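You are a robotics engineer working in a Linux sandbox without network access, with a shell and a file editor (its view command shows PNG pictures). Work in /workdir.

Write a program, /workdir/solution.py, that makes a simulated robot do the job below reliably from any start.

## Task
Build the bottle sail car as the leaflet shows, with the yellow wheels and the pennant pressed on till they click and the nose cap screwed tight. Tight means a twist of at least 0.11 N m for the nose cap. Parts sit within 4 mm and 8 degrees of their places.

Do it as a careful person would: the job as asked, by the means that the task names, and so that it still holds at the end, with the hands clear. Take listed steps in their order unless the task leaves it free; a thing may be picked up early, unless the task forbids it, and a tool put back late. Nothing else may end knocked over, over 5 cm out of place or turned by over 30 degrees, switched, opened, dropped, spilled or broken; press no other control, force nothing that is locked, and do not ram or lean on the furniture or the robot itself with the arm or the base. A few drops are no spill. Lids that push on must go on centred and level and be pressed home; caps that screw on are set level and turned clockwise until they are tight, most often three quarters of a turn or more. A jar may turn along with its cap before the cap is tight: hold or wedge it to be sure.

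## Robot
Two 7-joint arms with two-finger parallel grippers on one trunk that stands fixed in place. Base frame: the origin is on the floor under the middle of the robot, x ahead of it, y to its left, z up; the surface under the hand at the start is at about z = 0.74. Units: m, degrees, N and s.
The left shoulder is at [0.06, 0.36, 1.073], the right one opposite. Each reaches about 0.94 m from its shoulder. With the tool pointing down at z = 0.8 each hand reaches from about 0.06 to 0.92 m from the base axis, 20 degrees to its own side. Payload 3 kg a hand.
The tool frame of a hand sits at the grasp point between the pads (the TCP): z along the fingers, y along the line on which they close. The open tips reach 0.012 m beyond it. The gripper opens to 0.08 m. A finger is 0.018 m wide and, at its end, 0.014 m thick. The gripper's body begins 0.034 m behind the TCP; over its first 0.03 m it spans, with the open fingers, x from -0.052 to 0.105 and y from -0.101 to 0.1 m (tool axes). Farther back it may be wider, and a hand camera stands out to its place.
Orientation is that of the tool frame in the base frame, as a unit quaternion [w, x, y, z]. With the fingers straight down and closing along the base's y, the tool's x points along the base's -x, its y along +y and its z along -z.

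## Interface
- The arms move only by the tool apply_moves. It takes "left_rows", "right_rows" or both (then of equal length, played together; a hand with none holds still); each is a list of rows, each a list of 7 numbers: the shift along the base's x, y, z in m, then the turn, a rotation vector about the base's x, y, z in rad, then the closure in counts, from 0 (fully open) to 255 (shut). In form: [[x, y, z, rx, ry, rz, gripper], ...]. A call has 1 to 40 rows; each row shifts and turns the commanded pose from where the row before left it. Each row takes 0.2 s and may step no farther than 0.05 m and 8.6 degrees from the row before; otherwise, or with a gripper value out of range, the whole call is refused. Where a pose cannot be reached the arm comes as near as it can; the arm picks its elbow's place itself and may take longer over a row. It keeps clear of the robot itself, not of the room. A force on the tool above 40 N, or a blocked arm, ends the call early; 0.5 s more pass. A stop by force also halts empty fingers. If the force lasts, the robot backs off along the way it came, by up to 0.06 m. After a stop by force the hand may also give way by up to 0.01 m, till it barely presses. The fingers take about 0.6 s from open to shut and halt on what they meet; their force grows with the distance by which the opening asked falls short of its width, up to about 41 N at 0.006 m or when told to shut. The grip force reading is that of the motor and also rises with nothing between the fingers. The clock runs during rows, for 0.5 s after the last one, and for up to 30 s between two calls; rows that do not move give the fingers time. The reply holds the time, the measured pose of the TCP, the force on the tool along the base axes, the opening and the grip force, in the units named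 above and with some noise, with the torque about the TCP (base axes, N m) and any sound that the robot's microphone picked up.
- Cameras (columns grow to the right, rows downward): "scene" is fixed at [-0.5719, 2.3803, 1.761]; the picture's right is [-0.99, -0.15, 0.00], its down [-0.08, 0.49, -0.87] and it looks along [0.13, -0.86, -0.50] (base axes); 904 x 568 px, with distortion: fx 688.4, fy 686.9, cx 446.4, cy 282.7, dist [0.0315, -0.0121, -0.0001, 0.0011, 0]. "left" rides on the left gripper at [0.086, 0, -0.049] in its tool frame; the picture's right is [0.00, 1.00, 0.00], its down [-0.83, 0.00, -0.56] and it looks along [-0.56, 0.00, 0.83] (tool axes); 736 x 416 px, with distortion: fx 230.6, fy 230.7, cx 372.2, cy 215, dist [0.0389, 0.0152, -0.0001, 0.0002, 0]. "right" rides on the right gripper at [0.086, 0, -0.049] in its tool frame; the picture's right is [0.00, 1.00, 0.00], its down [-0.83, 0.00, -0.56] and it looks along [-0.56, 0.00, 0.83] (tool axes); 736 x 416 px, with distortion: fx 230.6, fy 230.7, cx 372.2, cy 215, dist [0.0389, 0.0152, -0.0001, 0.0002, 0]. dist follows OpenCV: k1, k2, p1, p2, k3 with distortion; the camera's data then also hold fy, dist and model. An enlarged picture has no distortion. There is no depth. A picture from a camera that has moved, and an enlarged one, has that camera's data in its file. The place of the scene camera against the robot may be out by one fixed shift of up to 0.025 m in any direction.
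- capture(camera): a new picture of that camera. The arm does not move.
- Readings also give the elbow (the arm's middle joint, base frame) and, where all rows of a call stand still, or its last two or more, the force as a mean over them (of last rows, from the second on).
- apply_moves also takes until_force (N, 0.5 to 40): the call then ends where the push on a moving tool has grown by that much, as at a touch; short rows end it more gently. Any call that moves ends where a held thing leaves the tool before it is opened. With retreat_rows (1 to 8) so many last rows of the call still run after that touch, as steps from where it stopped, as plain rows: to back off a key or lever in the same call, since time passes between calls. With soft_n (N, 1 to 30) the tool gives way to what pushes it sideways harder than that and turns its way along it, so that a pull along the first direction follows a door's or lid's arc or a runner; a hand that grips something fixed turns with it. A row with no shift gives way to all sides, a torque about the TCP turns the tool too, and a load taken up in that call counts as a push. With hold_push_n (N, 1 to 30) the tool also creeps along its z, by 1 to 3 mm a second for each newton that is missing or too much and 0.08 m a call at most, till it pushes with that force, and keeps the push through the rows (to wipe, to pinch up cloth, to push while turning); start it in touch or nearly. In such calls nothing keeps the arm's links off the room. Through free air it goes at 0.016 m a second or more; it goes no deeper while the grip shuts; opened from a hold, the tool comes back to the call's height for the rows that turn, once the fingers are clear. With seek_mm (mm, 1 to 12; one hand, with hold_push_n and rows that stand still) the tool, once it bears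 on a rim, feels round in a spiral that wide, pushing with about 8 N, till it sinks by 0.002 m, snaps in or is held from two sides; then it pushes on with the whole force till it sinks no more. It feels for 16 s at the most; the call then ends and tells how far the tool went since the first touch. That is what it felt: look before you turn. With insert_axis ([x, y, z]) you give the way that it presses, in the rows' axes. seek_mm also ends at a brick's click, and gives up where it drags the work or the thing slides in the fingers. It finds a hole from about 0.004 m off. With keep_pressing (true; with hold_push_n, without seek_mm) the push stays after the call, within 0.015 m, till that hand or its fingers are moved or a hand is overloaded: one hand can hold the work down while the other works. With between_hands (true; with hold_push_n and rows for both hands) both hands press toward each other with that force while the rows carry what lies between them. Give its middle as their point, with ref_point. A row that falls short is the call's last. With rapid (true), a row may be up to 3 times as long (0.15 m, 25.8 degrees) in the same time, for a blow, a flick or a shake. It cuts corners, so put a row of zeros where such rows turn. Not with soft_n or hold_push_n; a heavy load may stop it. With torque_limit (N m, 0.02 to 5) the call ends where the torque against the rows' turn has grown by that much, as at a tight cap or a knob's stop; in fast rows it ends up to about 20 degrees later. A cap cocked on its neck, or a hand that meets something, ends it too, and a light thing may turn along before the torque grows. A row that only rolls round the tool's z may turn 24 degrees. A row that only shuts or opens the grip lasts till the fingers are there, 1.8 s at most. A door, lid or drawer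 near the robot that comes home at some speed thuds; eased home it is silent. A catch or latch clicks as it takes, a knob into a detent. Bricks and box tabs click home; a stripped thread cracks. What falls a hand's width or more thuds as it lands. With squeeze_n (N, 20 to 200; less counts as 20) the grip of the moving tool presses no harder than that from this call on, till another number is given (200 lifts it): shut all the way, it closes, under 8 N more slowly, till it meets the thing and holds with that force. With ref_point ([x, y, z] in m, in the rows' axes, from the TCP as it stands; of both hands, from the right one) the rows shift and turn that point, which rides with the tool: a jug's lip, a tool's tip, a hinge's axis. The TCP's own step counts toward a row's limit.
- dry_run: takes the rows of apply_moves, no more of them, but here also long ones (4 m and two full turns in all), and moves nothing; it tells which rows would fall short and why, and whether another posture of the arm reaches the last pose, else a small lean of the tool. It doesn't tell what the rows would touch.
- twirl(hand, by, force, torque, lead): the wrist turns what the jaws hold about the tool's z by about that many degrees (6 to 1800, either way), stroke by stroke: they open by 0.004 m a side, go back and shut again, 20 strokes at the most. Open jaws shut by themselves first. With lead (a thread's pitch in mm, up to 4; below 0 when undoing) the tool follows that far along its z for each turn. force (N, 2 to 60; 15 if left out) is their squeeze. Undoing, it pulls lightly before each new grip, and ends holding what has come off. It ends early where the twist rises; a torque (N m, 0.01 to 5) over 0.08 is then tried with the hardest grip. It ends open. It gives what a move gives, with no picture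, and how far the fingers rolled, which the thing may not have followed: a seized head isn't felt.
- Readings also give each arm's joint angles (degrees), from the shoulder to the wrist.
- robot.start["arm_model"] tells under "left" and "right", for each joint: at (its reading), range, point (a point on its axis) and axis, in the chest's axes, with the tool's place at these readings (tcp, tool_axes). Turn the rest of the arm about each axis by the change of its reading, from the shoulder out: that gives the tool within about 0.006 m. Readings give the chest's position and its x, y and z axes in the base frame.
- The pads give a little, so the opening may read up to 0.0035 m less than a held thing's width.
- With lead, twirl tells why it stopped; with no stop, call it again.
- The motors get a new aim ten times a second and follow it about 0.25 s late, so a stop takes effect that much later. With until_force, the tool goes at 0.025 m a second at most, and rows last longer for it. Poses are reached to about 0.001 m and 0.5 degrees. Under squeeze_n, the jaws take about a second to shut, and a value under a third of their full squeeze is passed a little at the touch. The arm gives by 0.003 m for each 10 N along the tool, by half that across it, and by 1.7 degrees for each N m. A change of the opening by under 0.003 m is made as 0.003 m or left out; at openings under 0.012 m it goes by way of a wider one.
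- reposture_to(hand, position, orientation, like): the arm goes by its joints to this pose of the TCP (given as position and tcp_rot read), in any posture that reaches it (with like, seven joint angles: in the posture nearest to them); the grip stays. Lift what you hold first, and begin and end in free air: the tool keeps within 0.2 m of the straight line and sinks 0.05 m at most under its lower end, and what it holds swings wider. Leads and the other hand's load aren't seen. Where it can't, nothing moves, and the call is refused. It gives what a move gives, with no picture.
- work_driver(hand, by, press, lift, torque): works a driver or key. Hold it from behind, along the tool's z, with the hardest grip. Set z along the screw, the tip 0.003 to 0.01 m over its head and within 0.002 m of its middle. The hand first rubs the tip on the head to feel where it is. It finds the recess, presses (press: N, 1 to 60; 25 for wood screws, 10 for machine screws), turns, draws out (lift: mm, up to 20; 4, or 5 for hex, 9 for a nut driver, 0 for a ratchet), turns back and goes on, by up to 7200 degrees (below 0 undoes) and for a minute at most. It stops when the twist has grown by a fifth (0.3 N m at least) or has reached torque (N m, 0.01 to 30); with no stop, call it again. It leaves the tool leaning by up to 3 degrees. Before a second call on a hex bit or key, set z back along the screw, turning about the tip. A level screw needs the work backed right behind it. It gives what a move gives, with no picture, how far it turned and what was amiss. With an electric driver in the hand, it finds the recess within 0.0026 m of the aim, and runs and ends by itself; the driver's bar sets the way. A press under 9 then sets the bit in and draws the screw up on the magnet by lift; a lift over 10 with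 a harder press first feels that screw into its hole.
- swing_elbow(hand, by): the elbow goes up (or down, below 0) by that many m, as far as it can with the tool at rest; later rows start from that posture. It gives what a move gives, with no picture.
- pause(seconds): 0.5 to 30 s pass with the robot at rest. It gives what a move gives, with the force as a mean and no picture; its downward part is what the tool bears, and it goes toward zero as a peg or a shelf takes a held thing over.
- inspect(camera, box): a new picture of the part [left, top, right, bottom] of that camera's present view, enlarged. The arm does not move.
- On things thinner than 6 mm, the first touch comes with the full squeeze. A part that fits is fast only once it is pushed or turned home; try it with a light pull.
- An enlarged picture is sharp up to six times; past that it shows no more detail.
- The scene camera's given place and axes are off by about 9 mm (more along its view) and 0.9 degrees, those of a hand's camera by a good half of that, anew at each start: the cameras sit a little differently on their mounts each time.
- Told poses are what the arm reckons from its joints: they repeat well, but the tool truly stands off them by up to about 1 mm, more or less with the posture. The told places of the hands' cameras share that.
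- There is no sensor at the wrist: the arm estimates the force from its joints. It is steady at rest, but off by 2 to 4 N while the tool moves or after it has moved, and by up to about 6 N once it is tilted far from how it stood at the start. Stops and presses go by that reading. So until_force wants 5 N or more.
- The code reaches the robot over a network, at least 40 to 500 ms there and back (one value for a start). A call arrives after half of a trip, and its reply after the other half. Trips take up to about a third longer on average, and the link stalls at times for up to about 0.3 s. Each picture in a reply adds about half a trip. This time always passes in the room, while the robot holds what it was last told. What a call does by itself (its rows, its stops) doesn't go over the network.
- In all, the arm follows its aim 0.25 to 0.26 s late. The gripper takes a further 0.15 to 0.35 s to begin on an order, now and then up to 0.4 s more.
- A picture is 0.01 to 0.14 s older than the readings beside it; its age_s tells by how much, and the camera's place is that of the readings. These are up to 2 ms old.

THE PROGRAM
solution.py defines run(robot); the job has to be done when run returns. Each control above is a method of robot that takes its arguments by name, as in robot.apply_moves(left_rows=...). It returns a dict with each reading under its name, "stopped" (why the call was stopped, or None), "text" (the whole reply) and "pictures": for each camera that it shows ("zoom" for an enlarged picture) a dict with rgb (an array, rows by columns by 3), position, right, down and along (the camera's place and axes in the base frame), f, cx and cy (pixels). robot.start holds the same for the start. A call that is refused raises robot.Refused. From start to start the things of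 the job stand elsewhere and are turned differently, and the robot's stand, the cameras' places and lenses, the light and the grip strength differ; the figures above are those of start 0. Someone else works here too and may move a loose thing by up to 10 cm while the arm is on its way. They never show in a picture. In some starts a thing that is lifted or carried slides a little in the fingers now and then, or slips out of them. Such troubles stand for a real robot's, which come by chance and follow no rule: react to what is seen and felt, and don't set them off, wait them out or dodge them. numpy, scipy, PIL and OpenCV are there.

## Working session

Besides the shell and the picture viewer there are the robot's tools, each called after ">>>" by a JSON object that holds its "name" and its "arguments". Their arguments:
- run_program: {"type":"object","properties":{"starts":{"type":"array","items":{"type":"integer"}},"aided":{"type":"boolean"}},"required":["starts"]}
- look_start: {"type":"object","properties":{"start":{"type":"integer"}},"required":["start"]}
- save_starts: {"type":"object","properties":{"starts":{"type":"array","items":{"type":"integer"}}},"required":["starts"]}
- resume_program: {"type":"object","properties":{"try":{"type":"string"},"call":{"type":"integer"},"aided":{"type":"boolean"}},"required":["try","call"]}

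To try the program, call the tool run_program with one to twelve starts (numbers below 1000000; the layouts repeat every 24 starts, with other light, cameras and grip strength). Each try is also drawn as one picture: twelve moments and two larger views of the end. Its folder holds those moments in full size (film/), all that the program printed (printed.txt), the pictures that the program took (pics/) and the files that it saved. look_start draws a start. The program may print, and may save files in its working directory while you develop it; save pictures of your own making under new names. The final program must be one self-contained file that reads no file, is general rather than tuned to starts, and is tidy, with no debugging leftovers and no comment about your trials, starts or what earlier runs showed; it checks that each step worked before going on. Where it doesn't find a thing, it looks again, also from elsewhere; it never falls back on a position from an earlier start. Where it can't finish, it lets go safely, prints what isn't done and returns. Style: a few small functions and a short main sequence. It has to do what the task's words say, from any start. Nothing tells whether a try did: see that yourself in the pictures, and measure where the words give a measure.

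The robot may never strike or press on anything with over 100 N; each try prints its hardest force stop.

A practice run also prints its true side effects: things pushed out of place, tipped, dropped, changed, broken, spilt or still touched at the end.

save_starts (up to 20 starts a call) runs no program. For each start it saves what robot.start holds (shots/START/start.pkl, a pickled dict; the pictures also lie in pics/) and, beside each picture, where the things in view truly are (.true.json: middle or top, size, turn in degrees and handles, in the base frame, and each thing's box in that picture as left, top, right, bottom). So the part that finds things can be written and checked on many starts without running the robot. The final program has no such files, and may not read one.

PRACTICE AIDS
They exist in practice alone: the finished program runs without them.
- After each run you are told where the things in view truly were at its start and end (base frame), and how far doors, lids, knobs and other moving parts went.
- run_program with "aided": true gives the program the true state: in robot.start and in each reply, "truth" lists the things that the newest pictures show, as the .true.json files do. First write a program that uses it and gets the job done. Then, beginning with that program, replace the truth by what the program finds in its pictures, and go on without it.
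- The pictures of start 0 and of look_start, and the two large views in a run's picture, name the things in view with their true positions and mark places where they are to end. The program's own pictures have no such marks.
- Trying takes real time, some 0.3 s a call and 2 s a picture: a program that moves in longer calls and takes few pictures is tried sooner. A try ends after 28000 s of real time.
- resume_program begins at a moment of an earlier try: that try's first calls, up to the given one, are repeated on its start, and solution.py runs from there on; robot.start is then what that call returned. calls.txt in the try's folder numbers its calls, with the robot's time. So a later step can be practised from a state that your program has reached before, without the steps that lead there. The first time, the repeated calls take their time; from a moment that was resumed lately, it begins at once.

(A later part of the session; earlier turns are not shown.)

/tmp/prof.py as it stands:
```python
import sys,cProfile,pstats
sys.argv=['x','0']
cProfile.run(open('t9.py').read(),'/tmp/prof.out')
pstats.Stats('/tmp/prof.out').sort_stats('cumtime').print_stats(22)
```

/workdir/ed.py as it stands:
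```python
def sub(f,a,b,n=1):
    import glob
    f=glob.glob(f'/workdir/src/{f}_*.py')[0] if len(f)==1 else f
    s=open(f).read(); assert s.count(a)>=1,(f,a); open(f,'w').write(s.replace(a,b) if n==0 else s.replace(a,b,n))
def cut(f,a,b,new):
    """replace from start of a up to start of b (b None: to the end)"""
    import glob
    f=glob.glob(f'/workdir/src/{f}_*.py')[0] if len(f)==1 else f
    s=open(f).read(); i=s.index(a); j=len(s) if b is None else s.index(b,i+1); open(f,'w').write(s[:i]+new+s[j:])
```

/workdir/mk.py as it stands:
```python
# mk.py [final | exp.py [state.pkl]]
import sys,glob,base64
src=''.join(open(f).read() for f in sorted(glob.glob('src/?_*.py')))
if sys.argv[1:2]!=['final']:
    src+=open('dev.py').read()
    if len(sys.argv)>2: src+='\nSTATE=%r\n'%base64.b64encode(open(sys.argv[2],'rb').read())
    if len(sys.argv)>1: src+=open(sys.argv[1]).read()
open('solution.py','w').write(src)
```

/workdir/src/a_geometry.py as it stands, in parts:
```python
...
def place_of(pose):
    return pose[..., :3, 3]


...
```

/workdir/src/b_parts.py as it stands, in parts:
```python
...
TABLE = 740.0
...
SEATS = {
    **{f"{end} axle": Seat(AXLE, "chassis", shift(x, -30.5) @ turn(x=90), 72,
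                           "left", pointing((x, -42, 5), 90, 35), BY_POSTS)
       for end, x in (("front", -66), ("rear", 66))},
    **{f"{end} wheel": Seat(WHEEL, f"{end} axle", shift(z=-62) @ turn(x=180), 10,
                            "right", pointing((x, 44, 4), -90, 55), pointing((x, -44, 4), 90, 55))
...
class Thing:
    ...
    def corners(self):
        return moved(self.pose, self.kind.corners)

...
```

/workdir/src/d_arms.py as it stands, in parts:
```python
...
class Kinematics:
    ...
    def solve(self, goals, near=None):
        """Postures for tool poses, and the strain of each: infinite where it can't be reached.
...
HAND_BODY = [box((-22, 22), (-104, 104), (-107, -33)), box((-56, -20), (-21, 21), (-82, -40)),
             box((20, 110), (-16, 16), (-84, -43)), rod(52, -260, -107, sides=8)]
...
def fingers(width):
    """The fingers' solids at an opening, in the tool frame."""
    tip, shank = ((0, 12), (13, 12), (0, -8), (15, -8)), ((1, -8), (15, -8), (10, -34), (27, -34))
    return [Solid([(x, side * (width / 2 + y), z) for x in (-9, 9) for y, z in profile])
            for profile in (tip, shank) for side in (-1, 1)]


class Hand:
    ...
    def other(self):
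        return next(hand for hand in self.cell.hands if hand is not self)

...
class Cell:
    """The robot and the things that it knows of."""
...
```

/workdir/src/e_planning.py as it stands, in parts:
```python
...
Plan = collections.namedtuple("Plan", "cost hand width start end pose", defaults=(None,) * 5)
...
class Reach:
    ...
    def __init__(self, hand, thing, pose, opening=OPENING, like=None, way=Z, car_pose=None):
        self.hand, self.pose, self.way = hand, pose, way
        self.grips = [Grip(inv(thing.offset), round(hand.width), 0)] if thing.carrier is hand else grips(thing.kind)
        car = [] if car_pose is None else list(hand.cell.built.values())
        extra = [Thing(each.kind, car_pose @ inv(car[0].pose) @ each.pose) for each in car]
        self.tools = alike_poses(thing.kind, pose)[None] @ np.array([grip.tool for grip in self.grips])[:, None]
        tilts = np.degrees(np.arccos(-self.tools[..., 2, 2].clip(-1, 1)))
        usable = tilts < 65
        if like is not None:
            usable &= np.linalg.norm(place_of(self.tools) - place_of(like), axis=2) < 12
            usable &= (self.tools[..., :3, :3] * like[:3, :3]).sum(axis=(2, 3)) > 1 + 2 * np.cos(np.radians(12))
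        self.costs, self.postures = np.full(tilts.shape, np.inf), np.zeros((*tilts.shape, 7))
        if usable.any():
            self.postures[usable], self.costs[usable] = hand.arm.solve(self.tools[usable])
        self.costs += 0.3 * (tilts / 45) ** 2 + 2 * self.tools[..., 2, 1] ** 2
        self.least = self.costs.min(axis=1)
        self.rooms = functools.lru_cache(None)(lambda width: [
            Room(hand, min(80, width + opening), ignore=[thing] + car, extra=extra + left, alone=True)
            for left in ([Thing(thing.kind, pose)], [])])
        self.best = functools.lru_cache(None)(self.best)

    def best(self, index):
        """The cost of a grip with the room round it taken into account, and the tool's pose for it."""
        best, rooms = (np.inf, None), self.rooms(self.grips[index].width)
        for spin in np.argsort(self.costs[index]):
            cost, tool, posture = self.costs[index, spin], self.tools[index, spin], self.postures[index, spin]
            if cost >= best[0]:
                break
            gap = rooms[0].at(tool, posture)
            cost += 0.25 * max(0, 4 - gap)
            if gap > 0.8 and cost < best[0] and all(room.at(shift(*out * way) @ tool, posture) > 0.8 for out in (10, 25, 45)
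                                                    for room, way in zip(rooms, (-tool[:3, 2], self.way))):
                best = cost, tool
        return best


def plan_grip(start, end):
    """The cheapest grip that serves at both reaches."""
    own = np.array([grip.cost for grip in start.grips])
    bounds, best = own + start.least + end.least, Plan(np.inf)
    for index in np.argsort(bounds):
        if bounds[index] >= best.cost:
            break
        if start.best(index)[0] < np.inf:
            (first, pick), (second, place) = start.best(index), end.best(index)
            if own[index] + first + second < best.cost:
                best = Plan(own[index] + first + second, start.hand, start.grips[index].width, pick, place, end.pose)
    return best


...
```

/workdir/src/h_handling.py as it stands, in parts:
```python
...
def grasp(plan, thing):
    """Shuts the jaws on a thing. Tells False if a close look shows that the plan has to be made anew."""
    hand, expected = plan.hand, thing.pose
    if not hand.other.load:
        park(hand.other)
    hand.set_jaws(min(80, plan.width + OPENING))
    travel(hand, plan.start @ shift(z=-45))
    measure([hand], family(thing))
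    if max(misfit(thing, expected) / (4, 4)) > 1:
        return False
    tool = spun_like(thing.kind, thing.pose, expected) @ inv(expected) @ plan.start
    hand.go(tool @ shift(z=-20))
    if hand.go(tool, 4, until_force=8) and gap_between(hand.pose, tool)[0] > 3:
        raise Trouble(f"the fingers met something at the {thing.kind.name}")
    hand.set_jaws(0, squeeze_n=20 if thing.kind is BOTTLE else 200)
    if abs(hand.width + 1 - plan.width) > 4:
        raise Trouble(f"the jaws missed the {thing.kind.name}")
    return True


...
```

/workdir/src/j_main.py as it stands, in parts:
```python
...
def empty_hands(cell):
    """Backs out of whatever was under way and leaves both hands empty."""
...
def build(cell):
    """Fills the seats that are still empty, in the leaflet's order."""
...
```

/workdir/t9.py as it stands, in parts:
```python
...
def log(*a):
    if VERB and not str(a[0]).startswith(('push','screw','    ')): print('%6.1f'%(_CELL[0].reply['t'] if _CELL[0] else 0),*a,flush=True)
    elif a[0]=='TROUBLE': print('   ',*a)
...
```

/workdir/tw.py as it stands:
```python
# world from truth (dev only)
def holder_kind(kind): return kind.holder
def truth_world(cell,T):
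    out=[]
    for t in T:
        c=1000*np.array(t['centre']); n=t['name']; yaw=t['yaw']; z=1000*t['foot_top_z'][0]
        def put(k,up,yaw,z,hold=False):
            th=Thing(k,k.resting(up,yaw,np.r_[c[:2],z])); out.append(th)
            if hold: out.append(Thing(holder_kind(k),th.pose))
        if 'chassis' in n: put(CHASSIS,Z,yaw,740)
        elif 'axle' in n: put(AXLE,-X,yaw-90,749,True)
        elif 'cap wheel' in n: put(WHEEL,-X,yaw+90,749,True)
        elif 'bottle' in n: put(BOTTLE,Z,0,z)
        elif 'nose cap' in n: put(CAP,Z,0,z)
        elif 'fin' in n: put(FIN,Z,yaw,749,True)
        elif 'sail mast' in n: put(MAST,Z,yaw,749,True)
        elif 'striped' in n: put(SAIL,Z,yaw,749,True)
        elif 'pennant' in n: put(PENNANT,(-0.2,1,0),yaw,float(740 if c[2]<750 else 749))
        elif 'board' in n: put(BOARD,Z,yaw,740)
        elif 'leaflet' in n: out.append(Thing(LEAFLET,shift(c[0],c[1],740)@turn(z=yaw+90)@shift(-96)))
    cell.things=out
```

```bash
cd /workdir && pkill -f t9.py; python - <<'EOF'
from ed import *
cut('e','''        usable = tilts < 65
''','''        self.rooms = functools''','''        corners = np.vstack([solid.corners for solid in fingers(0) + HAND_BODY])
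        usable = (tilts < 65) & ((self.tools[..., 2, :3] @ corners.T).min(axis=2) + self.tools[..., 2, 3] > TABLE)
        if like is not None:
            usable &= np.linalg.norm(place_of(self.tools) - place_of(like), axis=2) < 12
            usable &= (self.tools[..., :3, :3] * like[:3, :3]).sum(axis=(2, 3)) > 1 + 2 * np.cos(np.radians(12))
        self.costs = np.where(usable, 0.3 * (tilts / 45) ** 2 + 2 * self.tools[..., 2, 1] ** 2, np.inf)
        self.unsolved, self.postures = usable, np.zeros((*tilts.shape, 7))
''')
sub('e','''    def best(self, index):
''','''    def least(self, wanted=False):
        """A lower bound on the cost of each grip. For the wanted grips it includes the arm's strain."""
        fresh = self.unsolved & np.reshape(wanted, (-1, 1))
        if fresh.any():
            self.postures[fresh], strains = self.hand.arm.solve(self.tools[fresh])
            self.costs[fresh] += strains
            self.unsolved &= ~fresh
        return self.costs.min(axis=1)

    def best(self, index):
''')
sub('e','''    bounds, best = own + start.least + end.least, Plan(np.inf)
''','''    bounds, best = start.least() + end.least(), Plan(np.inf)
    bounds = own + start.least(bounds < np.inf) + end.least(bounds < np.inf)
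''')
sub('h','if not hand.other.load:','if hand.other.closure < 255:')
EOF
(OMP_NUM_THREADS=1 timeout 500 python t9.py 7 15 > /tmp/o7.txt 2>&1 &); OMP_NUM_THREADS=1 timeout 570 python /tmp/prof.py > /tmp/o0.txt 2>&1; grep -n "TROUB\|near lim\|built \|plan_regrip  \|  -> plan" /tmp/o0.txt | cut -c1-200 | head -20; tail -25 /tmp/o0.txt | cut -c1-130 | grep string; cat /tmp/o7.txt
```

```text
7:   7.2 plan_regrip  chassis  []
8:   7.2   -> plan(left c=3.27 w=22 at [580. 102. 773.] z[-0. -0. -1.] x[ 0.6  0.8 -0. ] -> [601.  75. 773.] z[-0.  0. -1.] x[ 1. -0. -0.]) (5.4s)
13:   fake: near limit right [  5.1  55.1  38.1 102.6  13.1   2.4 114. ] t 48
15:  51.4 plan_regrip  axle  []
16:  51.4   -> plan(left c=1.84 w=42 at [528. 437. 770.] z[-0.2  0.  -1. ] x[-1.   0.2  0.2] -> [555.  30. 762.] z[-0.4  0.  -0.9] x[-0.9  0.   0.4]) (1.1s)
30:   fake: near limit right [  0.4  52.5  40.7 107.    6.9   2.3 118.9] t 148
38: 164.2 plan_regrip  yellow wheel  []
39: 164.2   -> plan(left c=3.25 w=42 at [685. 414. 770.] z[ 0. -0. -1.] x[-1.   0.2 -0. ] -> [590.  30. 761.] z[ 0. -0. -1.] x[-0.9  0.5 -0. ]) (4.8s)
47:   fake: near limit right [ -6.8  63.   42.8 118.  -17.9 -15.2 121.3] t 223
58: 263.8 plan_regrip  yellow wheel  []
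59: 263.8   -> plan(left c=4.11 w=42 at [697. 488. 778.] z[ 0. -0. -1.] x[-1.   0.2 -0. ] -> [590.  30. 769.] z[ 0. -0. -1.] x[-0.9  0.5 -0. ]) (5.8s)
92: 432.8 plan_regrip  cap  []
93: 432.8   -> plan(left c=3.57 w=32 at [663. 553. 757.] z[ 0.1  0.3 -0.9] x[0.2 0.9 0.3] -> [542.  31. 760.] z[-0.3  0.1 -0.9] x[-0.9  0.2  0.3]) (10.6s)
127: 796.4 plan_regrip  pennant  [                       ]
128: 796.4   -> plan(right c=2.68 w=16 at [ 649. -240.  765.] z[ 0. -0. -1.] x[ 1.  -0.2  0. ] -> [560.  38. 756.] z[-0.  0. -1.] x[-0.9  0.3  0. ]) (49.1s)
142:   built 10 sim 894 s, calls 407, cpu 201 s
        1    0.000    0.000  201.059  201.059 <string>:1704(run)
        1    0.000    0.000  201.057  201.057 <string>:1688(build)
   108/52    0.003    0.000  179.184    3.446 <string>:1779(g)
       12    0.001    0.000  134.754   11.230 <string>:1370(fetch)
       10    0.000    0.000  117.965   11.797 <string>:1445(fetch_for)
     4618   24.958    0.005   90.895    0.020 <string>:554(solve)
      631    0.003    0.000   86.130    0.136 <string>:947(cheapest)
        6    0.010    0.002   83.390   13.898 <string>:999(plan_regrip)
     4799    0.780    0.000   83.380    0.017 <string>:932(plan_grip)
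        1    0.000    0.000   67.256   67.256 <string>:1637(fit_pennant)
     5007    0.022    0.000   67.043    0.013 <string>:1006(<genexpr>)
       72    0.004    0.000   54.692    0.760 <string>:809(travel)
    18490   23.110    0.001   53.411    0.003 <string>:755(at)
     3395    0.173    0.000   48.201    0.014 <string>:917(best)
      406    0.054    0.000   46.384    0.114 <string>:633(follow)
      407    0.014    0.000   45.528    0.112 <string>:1756(_c)
      407    0.007    0.000   45.508    0.112 <string>:678(call)
      407    0.026    0.000   45.320    0.111 <string>:32(am)
      407    0.294    0.001   45.252    0.111 <string>:8(apply_moves)
== layout 7
no grip on the cap serves; trying again
    TROUBLE no grip on the cap serves
no grip on the cap serves; trying again
    TROUBLE no grip on the cap serves
no grip on the cap serves; trying again
    TROUBLE no grip on the cap serves
no grip on the cap serves; trying again
    TROUBLE no grip on the cap serves
no grip on the cap serves; trying again
    TROUBLE no grip on the cap serves
no grip on the cap serves; trying again
    TROUBLE no grip on the cap serves
no grip on the cap serves; trying again
    TROUBLE no grip on the cap serves
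no grip on the cap serves; trying again
    TROUBLE no grip on the cap serves
Not done: cap, fin, mast, sail, pennant
   built 5 sim 434 s, calls 177, cpu 131 s
== layout 15
```

```bash
cd /workdir && cat > e13.py <<'EOF'

# dev: skip a step that failed twice
def run(robot):
    cell = Cell(robot); fails = collections.Counter()
    for _ in range(14):
        try:
            return build(cell)
        except Trouble as trouble:
            print(f"{trouble}; trying again"); log("TROUBLE", trouble)
            name = next((n for n in SEATS if n not in cell.built), None); fails[name] += 1
            try: empty_hands(cell)
            except Trouble as e: log("TROUBLE in empty_hands", e)
            if fails[name] >= 2 and name in ("bottle", "cap", "fin", "sail", "pennant"):
                SEATS.pop(name); log("SKIP", name)
                if name == "bottle": SEATS.pop("cap")
            if fails[name] >= 4: break
EOF
python mk.py e13.py && python -c "import solution"; cat /tmp/o7.txt | tail -5; (OMP_NUM_THREADS=1 nohup python t9.py 1 2 3 4 5 6 8 9 10 11 12 13 14 16 17 18 19 20 21 22 23 > /tmp/f1.txt 2>&1 &)
```

```text
no grip on the cap serves; trying again
    TROUBLE no grip on the cap serves
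Not done: cap, fin, mast, sail, pennant
   built 5 sim 434 s, calls 177, cpu 131 s
== layout 15
```

>>> {"name": "run_program", "arguments": {"starts": [52,54,64]}}

```text
start 52: the program ran to its end; ended at 1097 s after 544 calls; force stops 0; side effects: none; picture: runs/022_start52/film.png
truly, at the start (base frame, m): car chassis middle [0.743, -0.05, 0.762], turned -87.0 degrees; wheel axle middle [0.666, 0.354, 0.77], turned -92.0 degrees; wheel axle middle [0.663, 0.279, 0.77], turned -92.0 degrees; body bottle middle [0.869, 0.099, 0.802], turned -154.0 degrees; sail mast middle [0.836, -0.418, 0.836], turned -86.0 degrees; striped sail middle [0.814, -0.301, 0.794], turned -86.0 degrees; tail fin middle [0.705, -0.405, 0.774], turned -86.0 degrees; cap wheel middle [0.789, 0.351, 0.77], turned -92.0 degrees; cap wheel middle [0.786, 0.276, 0.77], turned -92.0 degrees; nose cap middle [0.815, 0.205, 0.755], turned -21.0 degrees; mast pennant middle [0.791, -0.21, 0.75], turned -20.0 degrees; sail car first parts board middle [0.716, 0.277, 0.756], turned -92.0 degrees; sail car second parts board middle [0.756, -0.344, 0.757], turned -86.0 degrees
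truly, at the end (base frame, m): car chassis middle [0.681, -0.001, 0.776], turned -104.0 degrees; wheel axle middle [0.664, -0.065, 0.761], turned -104.0 degrees; wheel axle middle [0.695, 0.063, 0.761], turned -104.0 degrees; body bottle middle [0.666, 0.527, 0.802], turned 73.0 degrees; sail mast middle [0.669, -0.05, 0.859], turned 48.0 degrees; striped sail middle [0.662, -0.079, 0.885], turned -104.0 degrees; tail fin middle [0.647, -0.127, 0.752], turned -104.0 degrees; cap wheel middle [0.732, 0.054, 0.761], turned -104.0 degrees; cap wheel middle [0.701, -0.074, 0.761], turned -104.0 degrees; nose cap middle [0.815, 0.205, 0.755], turned -21.0 degrees; mast pennant middle [0.791, -0.21, 0.75], turned -20.0 degrees; sail car first parts board middle [0.716, 0.277, 0.756], turned -92.0 degrees
the bottle is not where it was; trying again
the bottle is not where it was; trying again
the left hand did not arrive: None; trying again
no grip on the pennant serves; trying again
no grip on the pennant serves; trying again

start 54: the program ran to its end; ended at 631 s after 274 calls; force stops 0; side effects: car chassis is still touched; picture: runs/022_start54/film.png
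truly, at the start (base frame, m): car chassis middle [0.662, 0.045, 0.762], turned -94.0 degrees; wheel axle middle [0.612, 0.388, 0.77], turned -87.0 degrees; wheel axle middle [0.616, 0.314, 0.77], turned -87.0 degrees; body bottle middle [0.824, 0.066, 0.802], turned -118.0 degrees; sail mast middle [0.792, -0.349, 0.836], turned -91.0 degrees; striped sail middle [0.778, -0.23, 0.794], turned -91.0 degrees; tail fin middle [0.662, -0.326, 0.774], turned -91.0 degrees; cap wheel middle [0.735, 0.396, 0.77], turned -87.0 degrees; cap wheel middle [0.738, 0.322, 0.77], turned -87.0 degrees; nose cap middle [0.68, 0.519, 0.746], turned -85.0 degrees; mast pennant middle [0.719, -0.209, 0.754], turned -122.0 degrees; sail car first parts board middle [0.669, 0.316, 0.756], turned -87.0 degrees; sail car second parts board middle [0.718, -0.269, 0.757], turned -91.0 degrees
truly, at the end (base frame, m): car chassis middle [0.77, -0.406, 1.091], turned 0.0 degrees; wheel axle middle [0.612, 0.388, 0.77], turned -87.0 degrees; wheel axle middle [0.616, 0.314, 0.77], turned -87.0 degrees; body bottle middle [0.824, 0.066, 0.802], turned -118.0 degrees; sail mast middle [0.792, -0.349, 0.836], turned -91.0 degrees; striped sail middle [0.778, -0.23, 0.794], turned -91.0 degrees; tail fin middle [0.662, -0.326, 0.774], turned -91.0 degrees; cap wheel middle [0.735, 0.396, 0.77], turned -87.0 degrees; cap wheel middle [0.738, 0.322, 0.77], turned -87.0 degrees; nose cap middle [0.68, 0.519, 0.746], turned -85.0 degrees; mast pennant middle [0.719, -0.209, 0.754], turned -122.0 degrees; sail car first parts board middle [0.669, 0.316, 0.756], turned -87.0 degrees; sail car second parts board middle [0.718, -0.269, 0.757], turned -91.0 degrees
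the chassis did not come up; trying again
out of sight: chassis; trying again
out of sight: chassis; trying again
out of sight: chassis; trying again

start 64: the program ran to its end; ended at 458 s after 214 calls; force stops 0; side effects: none; picture: runs/022_start64/film.png
truly, at the start (base frame, m): car chassis middle [0.615, 0.144, 0.762], turned -94.0 degrees; wheel axle middle [0.581, 0.509, 0.77], turned -97.0 degrees; wheel axle middle [0.571, 0.435, 0.77], turned -97.0 degrees; body bottle middle [0.5, 0.125, 0.802], turned 61.0 degrees; sail mast middle [0.747, -0.237, 0.836], turned -62.0 degrees; striped sail middle [0.678, -0.139, 0.794], turned -62.0 degrees; tail fin middle [0.622, -0.278, 0.774], turned -62.0 degrees; cap wheel middle [0.703, 0.495, 0.77], turned -97.0 degrees; cap wheel middle [0.694, 0.421, 0.77], turned -97.0 degrees; nose cap middle [0.904, 0.426, 0.746], turned -99.0 degrees; mast pennant middle [0.619, -0.351, 0.751], turned -5.0 degrees; sail car second parts board middle [0.643, -0.201, 0.757], turned -62.0 degrees; sail car first parts board middle [0.624, 0.428, 0.756], turned -97.0 degrees; leaflet middle [0.962, 0.122, 0.873], turned -102.0 degrees
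truly, at the end (base frame, m): car chassis middle [0.591, 0.145, 0.762], turned -168.0 degrees; wheel axle middle [0.581, 0.509, 0.77], turned -97.0 degrees; wheel axle middle [0.628, 0.282, 0.787], turned -43.0 degrees; body bottle middle [0.574, -0.496, 0.802], turned -18.0 degrees; sail mast middle [0.747, -0.237, 0.836], turned -62.0 degrees; striped sail middle [0.678, -0.139, 0.794], turned -62.0 degrees; tail fin middle [0.622, -0.278, 0.774], turned -62.0 degrees; cap wheel middle [0.703, 0.495, 0.77], turned -97.0 degrees; cap wheel middle [0.694, 0.421, 0.77], turned -97.0 degrees; nose cap middle [0.904, 0.426, 0.746], turned -99.0 degrees; mast pennant middle [0.619, -0.351, 0.751], turned -5.0 degrees; sail car first parts board middle [0.624, 0.428, 0.756], turned -97.0 degrees; sail car second parts board middle [0.643, -0.201, 0.757], turned -62.0 degrees
the left hand did not arrive: None; trying again
no grip on the axle serves; trying again
no grip on the axle serves; trying again
no grip on the axle serves; trying again
```

```bash
cd /workdir; echo == 54; grep -v recognise runs/022_start54/log.txt | awk '$1>200' | cut -c1-250 | head -24; echo == 64;  grep -v recognise runs/022_start64/log.txt | awk '$1>290' | cut -c1-250 | head -50; grep -v "TROUBLE" /tmp/f1.txt | uniq | cut -c1-100 | tr '\n' ' ' | sed 's/== /\n/g; s/; trying again//g; s/fake: near limit/NL/g; s/  */ /g'
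```

```text
== 54
 202.6   fit#29 (2.2s) chassis 0.93/756 d=[-0.4  0.7  0.   0.   0.  -1. ]
 212.9 calibrate right [320 300 280 170 150] [30 45 65]
 218.3   fit#30 (0.6s) chassis 0.99/169 d=[ 0.6  1.9  0.  -0.   0.   0.2]
 225.5   fit#31 (1.0s) chassis 0.99/338 d=[-0.4  0.2  0.  -0.   0.   0.1]
 235.2   fit#32 (1.5s) chassis 0.99/499 d=[-0.4  0.2  0.  -0.   0.  -0.3]
 248.9   fit#33 (2.1s) chassis 0.99/642 d=[ 0.1 -0.   0.  -0.   0.   0. ]
 257.3   fit#34 (3.2s) chassis 0.94/762 d=[-0. -0.  0. -0. -0.  0.]
 266.5 SAVED front_axle t=266.50
 266.5 survey 
 266.5   GONE mast
 266.5 make_room  [front axle rear axle rear wheel front wheel] 180
 266.5 plan_work_place  [   ] 180
 266.5   -> [pose[640.  60. 761.] h180  []] (2.6s)
 266.5 fetch  chassis 
 266.5 plan_regrip  chassis  []
 266.5   -> plan(right c=1.76 w=22 at [659.  -3. 773.] z[ 0. -0. -1.] x[-0.1 -1.   0. ] -> [714. -30. 773.] z[ 0.  0. -1.] x[1. 0. 0.]) (3.5s)
 266.5 grasp plan(right c=1.76 w=22 at [659.  -3. 773.] z[ 0. -0. -1.] x[-0.1 -1.   0. ] -> [714. -30. 773.] z[ 0.  0. -1.] x[1. 0. 0.]) chassis
 291.9   fit#36 (0.5s) chassis 0.95/132 d=[ 0.2 -0.2  0.1 -0.1  0.1  0. ]
 295.3      r 5 {'until_force': 8} [658.3  -3.3 773.4] w40.0 F [-1.7  1.9  1.3] M [-0.22, -0.12, 0.01]  
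 296.5      r 1 {'squeeze_n': 200} [658.7  -3.4 773.8] w22.0 F [-2.1  1.5  1.6] M [-0.17, -0.14, -0.02]  
 298.1   fit#37 (0.5s) chassis 0.99/90 d=[ 0.6  0.3  0.8  0.3 -0.2  0. ]
 298.1 put plan(right c=1.76 w=22 at [659.  -3. 773.] z[ 0. -0. -1.] x[-0.1 -1.   0. ] -> [714. -30. 773.] z[ 0.  0. -1.] x[1. 0. 0.]) chassis
 304.1   fit#38 (0.5s) chassis 0.98/91 d=[ 0.8 -0.3 -0.1  0.1  0.  -0.1]
 307.3      r 3 {'until_force': 7} [714.1 -30.4 773.5] w22.0 F [-1.2  1.2  2.9] M [-0.06, -0.23, -0.05]  
== 64
 290.6      r 5 {'until_force': 8} [500.2 125.2 863. ] w44.0 F [-1.6  0.5  1.2] M [-0.17, -0.29, 0.23]  
 292.3      r 1 {'squeeze_n': 20} [500.4 125.4 863.4] w25.2 F [ 0.  -0.2  0.2] M [-0.15, -0.12, -0.08]  
 293.9   fit#39 (0.3s) bottle 0.61/84 d=[ 1.   1.5 -0.9  0.3  0.1 -0.8]
 293.9 put plan(right c=0.16 w=26 at [500. 123. 861.] z[ 0.  0. -1.] x[-0.7 -0.8 -0. ] -> [ 575. -495.  864.] z[ 0. -0. -1.] x[-0.9  0.5 -0. ]) bottle
 302.8   fit#40 (0.4s) bottle 0.54/85 d=[-0.6 -0.1 -0.3 -0.1  0.3  0.4]
 305.9      r 3 {'until_force': 7} [ 574.1 -494.8  865.3] w25.2 F [-1.9  0.   1. ] M [-0.03, -0.29, 0.18]  
 305.9 let_go right
 308.6   fit#41 (0.4s) bottle 0.68/92 d=[-0.6  0.5  0.2 -0.1 -0.4 -0.4]
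 308.6 fetch  chassis 
 308.6 plan_regrip  chassis  []
 308.6   -> plan(left c=1.50 w=22 at [611.  96. 773.] z[-0. -0. -1.] x[ 0.1  1.  -0. ] -> [577.  35. 773.] z[-0. -0. -1.] x[ 0.9  0.5 -0. ]) (3.3s)
 308.6 grasp plan(left c=1.50 w=22 at [611.  96. 773.] z[-0. -0. -1.] x[ 0.1  1.  -0. ] -> [577.  35. 773.] z[-0. -0. -1.] x[ 0.9  0.5 -0. ]) chassis
 328.1   fit#42 (0.3s) chassis 0.98/92 d=[ 1.  -0.3 -0.3  0.   0.1  0.1]
 331.3      l 5 {'until_force': 8} [611.3  94.2 772.9] w40.0 F [ 1.6 -1.5 -0.3] M [0.12, 0.0, 0.18]  
 332.5      l 1 {'squeeze_n': 200} [611.9  94.6 773.5] w21.8 F [ 1.4  0.6 -0.2] M [-0.16, 0.12, 0.23]  
 334.2   fit#43 (0.3s) chassis 0.92/37 d=[ 0.5 -0.9 -0.  -0.2 -0.1  0.2]
 334.2 put plan(left c=1.50 w=22 at [611.  96. 773.] z[-0. -0. -1.] x[ 0.1  1.  -0. ] -> [577.  35. 773.] z[-0. -0. -1.] x[ 0.9  0.5 -0. ]) chassis
 338.8   fit#44 (0.4s) chassis 0.97/37 d=[ 1.1  0.2  0.4 -0.   0.  -0.2]
 342.2      l 3 {'until_force': 7} [576.1  35.1 773.5] w21.8 F [ 1.3 -1.1 -1.1] M [-0.02, 0.0, 0.23]  
 342.2 let_go left
 344.9   fit#45 (0.4s) chassis 0.98/92 d=[ 0.  -0.1 -0.4 -0.2 -0.1  0.1]
 344.9 grasp plan(right c=1.15 w=64 at [643.  39. 781.] z[-0.2  0.4 -0.9] x[-0.4  0.8  0.5] -> [597. 135. 811.] z[-0.1  0.5 -0.9] x[-0.2  0.8  0.5]) chassis
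 359.7   fit#46 (0.6s) chassis 0.99/159 d=[-0.9  1.8  0.1 -0.2  0.1 -0. ]
 363.4      r 6 {'until_force': 8} [642.4  41.  780.3] w79.9 F [-1.3  1.3 -0.1] M [-0.22, 0.09, 0.05]  
 365.2      r 1 {'squeeze_n': 200} [642.5  40.9 780.5] w63.3 F [-1.2  1.3 -0.1] M [-0.21, 0.1, 0.05]  
 366.9   fit#47 (0.5s) chassis 0.85/165 d=[0.9 0.6 0.3 0.2 0.1 0.1]
 370.7 fetch  axle 
 370.7 plan_regrip  axle  []
 370.7   -> plan(left c=0.96 w=42 at [535. 438. 769.] z[-0.2  0.  -1. ] x[-1.   0.1  0.2] -> [560.  13. 762.] z[-0.4 -0.2 -0.9] x[-0.8 -0.5  0.4]) (1.1s)
 370.7 grasp plan(left c=0.96 w=42 at [535. 438. 769.] z[-0.2  0.  -1. ] x[-1.   0.1  0.2] -> [560.  13. 762.] z[-0.4 -0.2 -0.9] x[-0.8 -0.5  0.4]) axle
 377.9   fit#48 (0.3s) axle 0.99/94 d=[-0.1  0.8  0.1  0.1  0.4 -0.1]
 381.1      l 5 {'until_force': 8} [536.2 438.5 768.8] w59.6 F [ 1.5 -0.8  0.3] M [0.02, 0.1, 0.14]  
 382.8      l 1 {'squeeze_n': 200} [536.2 438.6 768.9] w41.1 F [ 1.4 -0.8 -0.1] M [0.03, 0.11, 0.14]  
 384.5   fit#49 (0.4s) axle 0.65/155 d=[ 0.3 -0.9  0.4  0.   0.5  0.2]
 384.5 put plan(left c=0.96 w=42 at [535. 438. 769.] z[-0.2  0.  -1. ] x[-1.   0.1  0.2] -> [560.  13. 762.] z[-0.4 -0.2 -0.9] x[-0.8 -0.5  0.4]) axle
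 390.6 put TROUBLE the left hand did not arrive: None
 390.6 fetch TROUBLE the left hand did not arrive: None
 390.6 TROUBLE the left hand did not arrive: None
 390.6 empty_hands 
 390.6 set_down left axle
 390.6 put plan(left c=0.71 w=41 at [759.  60. 762.] z[ 0.4 -0.  -0.9] x[ 0.9 -0.   0.4] -> [759.  60. 762.] z[ 0.4 -0.  -0.9] x[ 0.9 -0.   0.4]) axle
 393.1 put TROUBLE the left hand did not arrive: None
 393.1 set_down TROUBLE the left hand did not arrive: None
 394.3      l 16 {'until_force': 6} [608.4 183.7 836.1] w41.1 F [ 0.2 -0.2 -0.1] M [-0.31, 0.02, 0.2] stopped in row 3 (left hand): the force on the tool changed by as much as was asked (hand on the other arm); the commanded pose now lies on the row'
 394.3 let_go left
 398.2 set_down right chassis
 398.2 put plan(right c=0.47 w=63 at [606. 119. 781.] z[-0.1  0.5 -0.8] x[-0.2  0.8  0.6] -> [606. 119. 781.] z[-0.1  0.5 -0.8] x[-0.2  0.8  0.6]) chassis
 404.5   fit#50 (0.6s) chassis 0.90/146 d=[-0.2 -0.1 -0.2 -0.4  0.  -0. ]
 407.8      r 3 {'until_force': 7} [606.1 118.6 780.6] w63.3 F [-3.2  0.9  0. ] M [-0.35, -0.36, 0.01]  
 407.8 let_go right

layout 1 built 10 sim 910 s, calls 410, cpu 115 s 
layout 2 built 10 sim 885 s, calls 398, cpu 82 s 
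layout 3 no grip on the pennant serves Not done: pennant built 9 sim 833 s, calls 379, cpu 476 s 
layout 4 built 10 sim 821 s, calls 375, cpu 80 s 
layout 5 no grip on the cap serves Not done: cap, fin, mast, sail, pennant built 5 sim 463 s, calls 189, cpu 145 s 
layout 6 built 10 sim 839 s, calls 386, cpu 88 s 
layout 8 built 10 sim 896 s, calls 408, cpu 85 s 
layout 9 the left hand has no clear way Not done: rear axle, rear wheel, front wheel, bottle, cap, fin, mast, sail, pennant built 1 sim 466 s, calls 215, cpu 87 s 
layout 10 built 10 sim 874 s, calls 399, cpu 94 s 
layout 11 built 10 sim 891 s, calls 400, cpu 99 s 
layout 12 built 10 sim 847 s, calls 387, cpu 71 s 
layout 13 NL left [ 8.7 15.4 -8.7 148.2 19.4 -16.3 -210.5] t 120 built 10 sim 849 s, calls 387, cpu 65 s 
layout 14 no grip on the pennant serves Not done: pennant built 9 sim 828 s, calls 379, cpu 433 s 
layout 16 NL right [-19.1 59.8 54. 119.7 -8.9 -8.1 120.2] t 75 the left hand has no clear way NL right [-11.2 65.1 49.7 111.1 -12.9 -8.4 124.1] t 107 NL right [-24.2 59.9 54.1 123.8 -16.3 -8.7 124. ] t 124 NL right [ -9.4 59.6 41.8 124.2 -19.2 -16.2 117.5] t 294 NL right [-21. 58.6 56.4 112.8 -0.4 1. 112.4] t 427 built 10 sim 921 s, calls 415, cpu 94 s 
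layout 17 built 10 sim 897 s, calls 403, cpu 66 s 
layout 18 no grip on the pennant serves Not done: pennant built 9 sim 840 s, calls 381, cpu 329 s 
layout 19 
```

```bash
cd /workdir && grep -v "recognise\|push " runs/022_start52/log.txt | awk '$1>690' | cut -c1-210 | head -110
```

```text
 691.3   fit#80 (2.5s) yellow wheel 0.82/180 d=[-0.1 -0.1  0.7 -1.4  0.1 -0. ] axle 0.88/24 d=[-0.2 -0.1 -0.1 -0.2  0.2 -0. ] chassis 0.89/97 d=[-0.2 -0.   0.4 -0.3  0.2  0. ]
 695.3 press_on plan(right c=1.49 w=42 at [ 652. -137.  759.] z[-0.4  0.7 -0.7] x[-0.3  0.6  0.8] -> [766. -36. 762.] z[-0.   0.8 -0.6] x[-0.   0.6  0.8]) yellow wheel front wheel
 720.0      r 3 {} [769.  -21.1 760. ] w41.3 F [  0.6 -15.2  -1.9] M [0.0, 0.1, 0.2]  {'heard': 'snap'}
 721.2 eased right [766.1 -31.  759.3] w41.3 F [-1.6  1.9 -1.3] M [0.01, 0.09, 0.15]
 721.2 let_go right 10
 730.5 let_go left
 733.2 SAVED bottle t=733.20
 733.2 survey 
 739.2 station  [cap] -90
 739.2 make_room  [cap] -90
 739.2 plan_work_place  [] -90
 739.2   -> [pose[680.   0. 761.] h-105  []] (1.3s)
 739.2 fetch  chassis 
 739.2 grasp plan(left c=0.30 w=56 at [685.   3. 787.] z[ 0. -0. -1.] x[1. 0. 0.] -> [676. -14. 788.] z[ 0. -0. -1.] x[ 0.3  1.  -0. ]) chassis
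 751.8   fit#81 (0.6s) chassis 0.90/100 d=[ 0.8  3.9  0.   0.2  0.6 -0.5]
 755.3      l 6 {'until_force': 8} [685.5   5.7 786.5] w73.8 F [2.  0.8 0.1] M [-0.14, 0.22, 0.05]  
 757.0      l 1 {'squeeze_n': 200} [685.5   5.6 786.7] w55.6 F [ 1.8  0.6 -0.5] M [-0.21, 0.28, 0.02]  
 758.6   fit#82 (0.5s) chassis 0.99/78 d=[-0.  -1.8 -0.1  0.2  0.1 -0.1]
 758.6 put plan(left c=0.30 w=56 at [685.   3. 787.] z[ 0. -0. -1.] x[1. 0. 0.] -> [676. -14. 788.] z[ 0. -0. -1.] x[ 0.3  1.  -0. ]) chassis
 763.9   fit#83 (0.5s) chassis 1.00/78 d=[-0.9 -0.8 -0.2  0.   0.2  0. ]
 767.0      l 3 {'until_force': 7} [676.1 -13.1 787.5] w55.6 F [ 2.3 -0.3  0.8] M [0.11, 0.29, 0.2]  
 767.0 let_go left
 769.7   fit#84 (0.6s) chassis 0.84/99 d=[ 0.1  0.7 -0.3 -0.2  0.3 -0. ]
 769.7 fetch  bottle 
 769.7 grasp plan(left c=1.20 w=26 at [668. 526. 869.] z[-0.6  0.5 -0.6] x[-0.5  0.4  0.8] -> [704.  89. 794.] z[-0.2 -0.6 -0.8] x[ 0.2  0.7 -0.6]) bottle
 778.2   fit#85 (0.5s) bottle 0.00/134 d=[-0.7  1.   0.8  0.2 -0.5  0.9]
 778.2 grasp TROUBLE the bottle is not where it was
 778.2 fetch TROUBLE the bottle is not where it was
 778.2 TROUBLE the bottle is not where it was
 778.2 empty_hands 
 778.2 let_go left
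 783.2 let_go right
 787.0 SAVED bottle t=787.00
 787.0 survey 
 794.5 station  [cap] -90
 794.5 make_room  [cap] -90
 794.5 plan_work_place  [] -90
 794.5   -> [pose[680.   0. 761.] h-105  []] (1.4s)
 794.5 fetch  bottle 
 794.5 grasp plan(left c=1.20 w=26 at [667. 526. 870.] z[-0.6  0.5 -0.6] x[-0.5  0.4  0.8] -> [704.  89. 794.] z[-0.2 -0.6 -0.8] x[ 0.2  0.7 -0.6]) bottle
 805.3   fit#86 (0.5s) bottle 0.00/138 d=[ 0.3 -0.1  0.1  0.  -0.1 -1. ]
 805.3 grasp TROUBLE the bottle is not where it was
 805.3 fetch TROUBLE the bottle is not where it was
 805.3 TROUBLE the bottle is not where it was
 805.3 empty_hands 
 805.3 let_go left
 810.0 SKIP bottle
 810.0 SAVED fin t=810.00
 810.0 survey 
 814.8 fetch  fin 
 814.8 grasp plan(right c=0.00 w=4 at [ 703. -414.  788.] z[-0.  0. -1.] x[ 0.1 -1.  -0. ] -> [654. -97. 809.] z[ 0. -0. -1.] x[-0.3 -1.   0. ]) fin
 825.3   fit#87 (0.2s) fin 0.97/100 d=[ 3.2 -1.6 -0.1 -0.1 -0.3 -1.2]
 828.4      r 6 {'until_force': 8} [ 706.1 -415.5  787.3] w21.7 F [-0.1  2.5  3.2] M [-0.37, 0.07, 0.01]  
 829.6      r 1 {'squeeze_n': 200} [ 705.9 -415.3  787.7] w2.4 F [-0.3  2.6  4.4] M [-0.29, 0.02, 0.24]  
 831.1   fit#88 (0.3s) fin 0.80/45 d=[-0.1 12.2 -9.7 -7.5  0.  -1.2]
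 831.1 line_up plan(right c=0.00 w=4 at [ 703. -414.  788.] z[-0.  0. -1.] x[ 0.1 -1.  -0. ] -> [654. -97. 809.] z[ 0. -0. -1.] x[-0.3 -1.   0. ]) fin 
 841.3   fit#89 (1.7s) fin 0.46/170 d=[-0.6 -4.2 -3.9  2.2 -0.4  0.5] chassis 0.98/130 d=[-0.2 -0.  -0.2  0.1  0.1  0.2]
 845.0   fit#90 (1.3s) fin 0.48/164 d=[-0.3  0.1  1.  -0.2  0.2 -0.6] chassis 0.99/124 d=[-0.1 -0.1 -0.  -0.1  0.1  0. ]
 845.0 slide_in plan(right c=0.00 w=4 at [ 703. -414.  788.] z[-0.  0. -1.] x[ 0.1 -1.  -0. ] -> [654. -97. 809.] z[ 0. -0. -1.] x[-0.3 -1.   0. ]) fin 
 849.0      r 9 {'until_force': 6} [ 651.2 -107.3  826.6] w2.4 F [0.8 2.8 1.3] M [-0.38, 0.02, 0.16]  
 849.0   fit#91 (1.4s) fin 0.61/147 d=[-0.5  0.8 -0.8 -0.8 -0.7  0. ] chassis 0.94/124 d=[-0.2  0.3 -0.2  0.1 -0.   0.1]
 852.0      r 3 {'until_force': 7} [ 652.1 -108.5  818.6] w2.4 F [1.  1.4 2.1] M [-0.23, 0.06, 0.11]  
 852.0   fit#92 (1.4s) fin 0.64/141 d=[-0.1 -1.1  0.1  0.2  1.  -2. ] chassis 0.91/132 d=[-0.1  0.   0.8  0.7 -0.2 -0.1]
 852.0 stands (np.float64(0.6462993379351836), np.float64(1.0628272309801141)) [1.2 2.4]
 852.0 let_go right 10
 856.5 SAVED mast t=856.50
 856.5 survey 
 866.7 fetch  mast 
 866.7 grasp plan(right c=0.03 w=7.6 at [ 835. -418.  910.] z[ 0.1  0.1 -1. ] x[-0.6 -0.8 -0.2] -> [667. -49. 931.] z[-0.2 -0.  -1. ] x[ 1.   0.3 -0.2]) mast
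 878.7   fit#93 (0.3s) mast 0.95/22 d=[ 1.1  0.7  0.3  1.2 -0.5 -4.8]
 882.0      r 6 {'until_force': 8} [ 834.9 -420.4  909.6] w25.2 F [ 0.   1.4 -1.6] M [-0.28, 0.06, 0.04]  
 883.1      r 1 {'squeeze_n': 200} [ 834.9 -420.5  909.5] w7.3 F [-0.4  1.9 -1.2] M [-0.33, 0.08, 0.05]  
 884.7   fit#94 (0.2s) mast 0.94/18 d=[ 1.   1.2 -1.   0.7 -0.7  0.2]
 884.7 line_up plan(right c=0.03 w=7.6 at [ 835. -418.  910.] z[ 0.1  0.1 -1. ] x[-0.6 -0.8 -0.2] -> [667. -49. 931.] z[-0.2 -0.  -1. ] x[ 1.   0.3 -0.2]) mast 
 896.4 line_up TROUBLE the left hand did not arrive: None
 896.4 TROUBLE the left hand did not arrive: None
 896.4 empty_hands 
 896.4 set_down right mast
 896.4 set_down TROUBLE there is no place for the mast
 900.7      r 15 {'until_force': 6} [666.2 -49.  931.9] w7.3 F [0.1 4.  4.3] M [-0.42, -0.07, 0.25] stopped in row 11 (right hand): the force on the tool changed by as much as was asked; the commanded pose now 
 900.7 let_go right
 904.6 SAVED mast t=904.60
 904.6 survey 
 917.4 fetch  mast 
 917.4 grasp plan(right c=0.00 w=7.6 at [667. -49. 931.] z[ 0.  0. -1.] x[-0.1 -1.  -0. ] -> [667. -49. 931.] z[ 0.  0. -1.] x[-0.3 -1.  -0. ]) mast
 927.6   fit#95 (0.2s) mast 0.96/24 d=[ 1.4 -0.5  1.2  0.5 -0.2  9.5]
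 930.8      r 6 {'until_force': 8} [669.  -51.2 932.7] w25.5 F [0.8 3.  1.2] M [-0.28, -0.02, 0.23]  
 931.9      r 1 {'squeeze_n': 200} [668.9 -51.2 932.7] w7.3 F [0.7 3.  1.4] M [-0.28, 0.0, 0.25]  
 933.5   fit#96 (0.2s) mast 0.79/19 d=[ 1.7  1.1 -0.5  0.6 -0.2 -0.4]
 933.5 line_up plan(right c=0.00 w=7.6 at [667. -49. 931.] z[ 0.  0. -1.] x[-0.1 -1.  -0. ] -> [667. -49. 931.] z[ 0.  0. -1.] x[-0.3 -1.  -0. ]) mast 
 941.8   fit#97 (1.0s) mast 0.82/34 d=[-0.  -0.9 -0.7 -0.9  0.1 -0.2] chassis 0.90/93 d=[ 2.2 -1.6 -1.  -0.7  0.1  1. ]
 944.2   fit#98 (1.2s) mast 0.85/34 d=[ 0.  -0.2 -0.5 -0.4  0.1  0. ] chassis 0.93/91 d=[-0.  -0.6  0.3 -0.2  0.1 -0. ]
 944.2 slide_in plan(right c=0.00 w=7.6 at [667. -49. 931.] z[ 0.  0. -1.] x[-0.1 -1.  -0. ] -> [667. -49. 931.] z[ 0.  0. -1.] x[-0.3 -1.  -0. ]) mast 
 948.2      r 9 {'until_force': 6} [669.7 -50.9 955.1] w7.3 F [-0.5  1.8  0.2] M [-0.36, -0.2, 0.11]  
 948.2   fit#99 (1.0s) mast 0.97/34 d=[-0.6  0.8  0.4  0.5  0.   0.2] chassis 0.89/93 d=[-0.1  0.4 -0.3  0.1 -0.1  0. ]
 950.4   fit#100 (1.3s) mast 0.85/34 d=[ 0.5 -0.6 -0.3 -0.5 -0.  -0.2] chassis 0.93/94 d=[-0.1 -0.3  0.5 -0.1  0.  -0.1]
 954.5      r 9 {'until_force': 6} [669.9 -51.3 954.5] w7.3 F [-0.7  3.1  0.7] M [-0.36, -0.1, 0.28]  
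 954.5   fit#101 (1.7s) mast 0.82/34 d=[-0.2  0.  -0.1 -0.   0.1  0. ] chassis 0.90/93 d=[ 0.1 -0.2 -0.1 -0.1  0.1  0. ]
 958.4      r 6 {'until_force': 7} [668.8 -51.4 932.8] w7.3 F [0.4 3.9 0.9] M [-0.45, 0.07, 0.17]  
 958.4   fit#102 (1.6s) mast 0.94/33 d=[-0.4  0.1  0.2  0.2  0.   0.1] chassis 0.94/93 d=[-0.7 -0.1  0.   0.  -0.1 -0.3]
 958.4 stands (np.float64(-0.0252721813096568), np.float64(0.34726998851832075)) [0.3 0.3]
 958.4 let_go right 10
 963.0 SAVED sail t=963.00
 963.0 survey 
 972.7 fetch  sail 
 972.7 grasp plan(right c=0.00 w=13 at [ 811. -273.  829.] z[-0.  0. -1.] x[ 0.1 -1.  -0. ] -> [670. -49. 918.] z[-0. -0. -1.] x[-0.2 -1.   0. ]) sail
 981.8   fit#103 (0.2s) sail 0.67/93 d=[ 1.3  0.4 -0.5  0.3 -0.1 -0.1]
 985.1      r 6 {'until_force': 8} [ 811.8 -272.9  828. ] w31.1 F [2.2 2.1 1.4] M [-0.22, 0.26, 0.09]  
 986.2      r 1 {'squeeze_n': 200} [ 811.8 -272.8  828.1] w12.6 F [2.4 2.1 1.6] M [-0.19, 0.29, 0.1]  
 987.8   fit#104 (0.3s) sail 0.63/86 d=[-0.2 -0.1  0.5  0.2  0.2  0.4]
```

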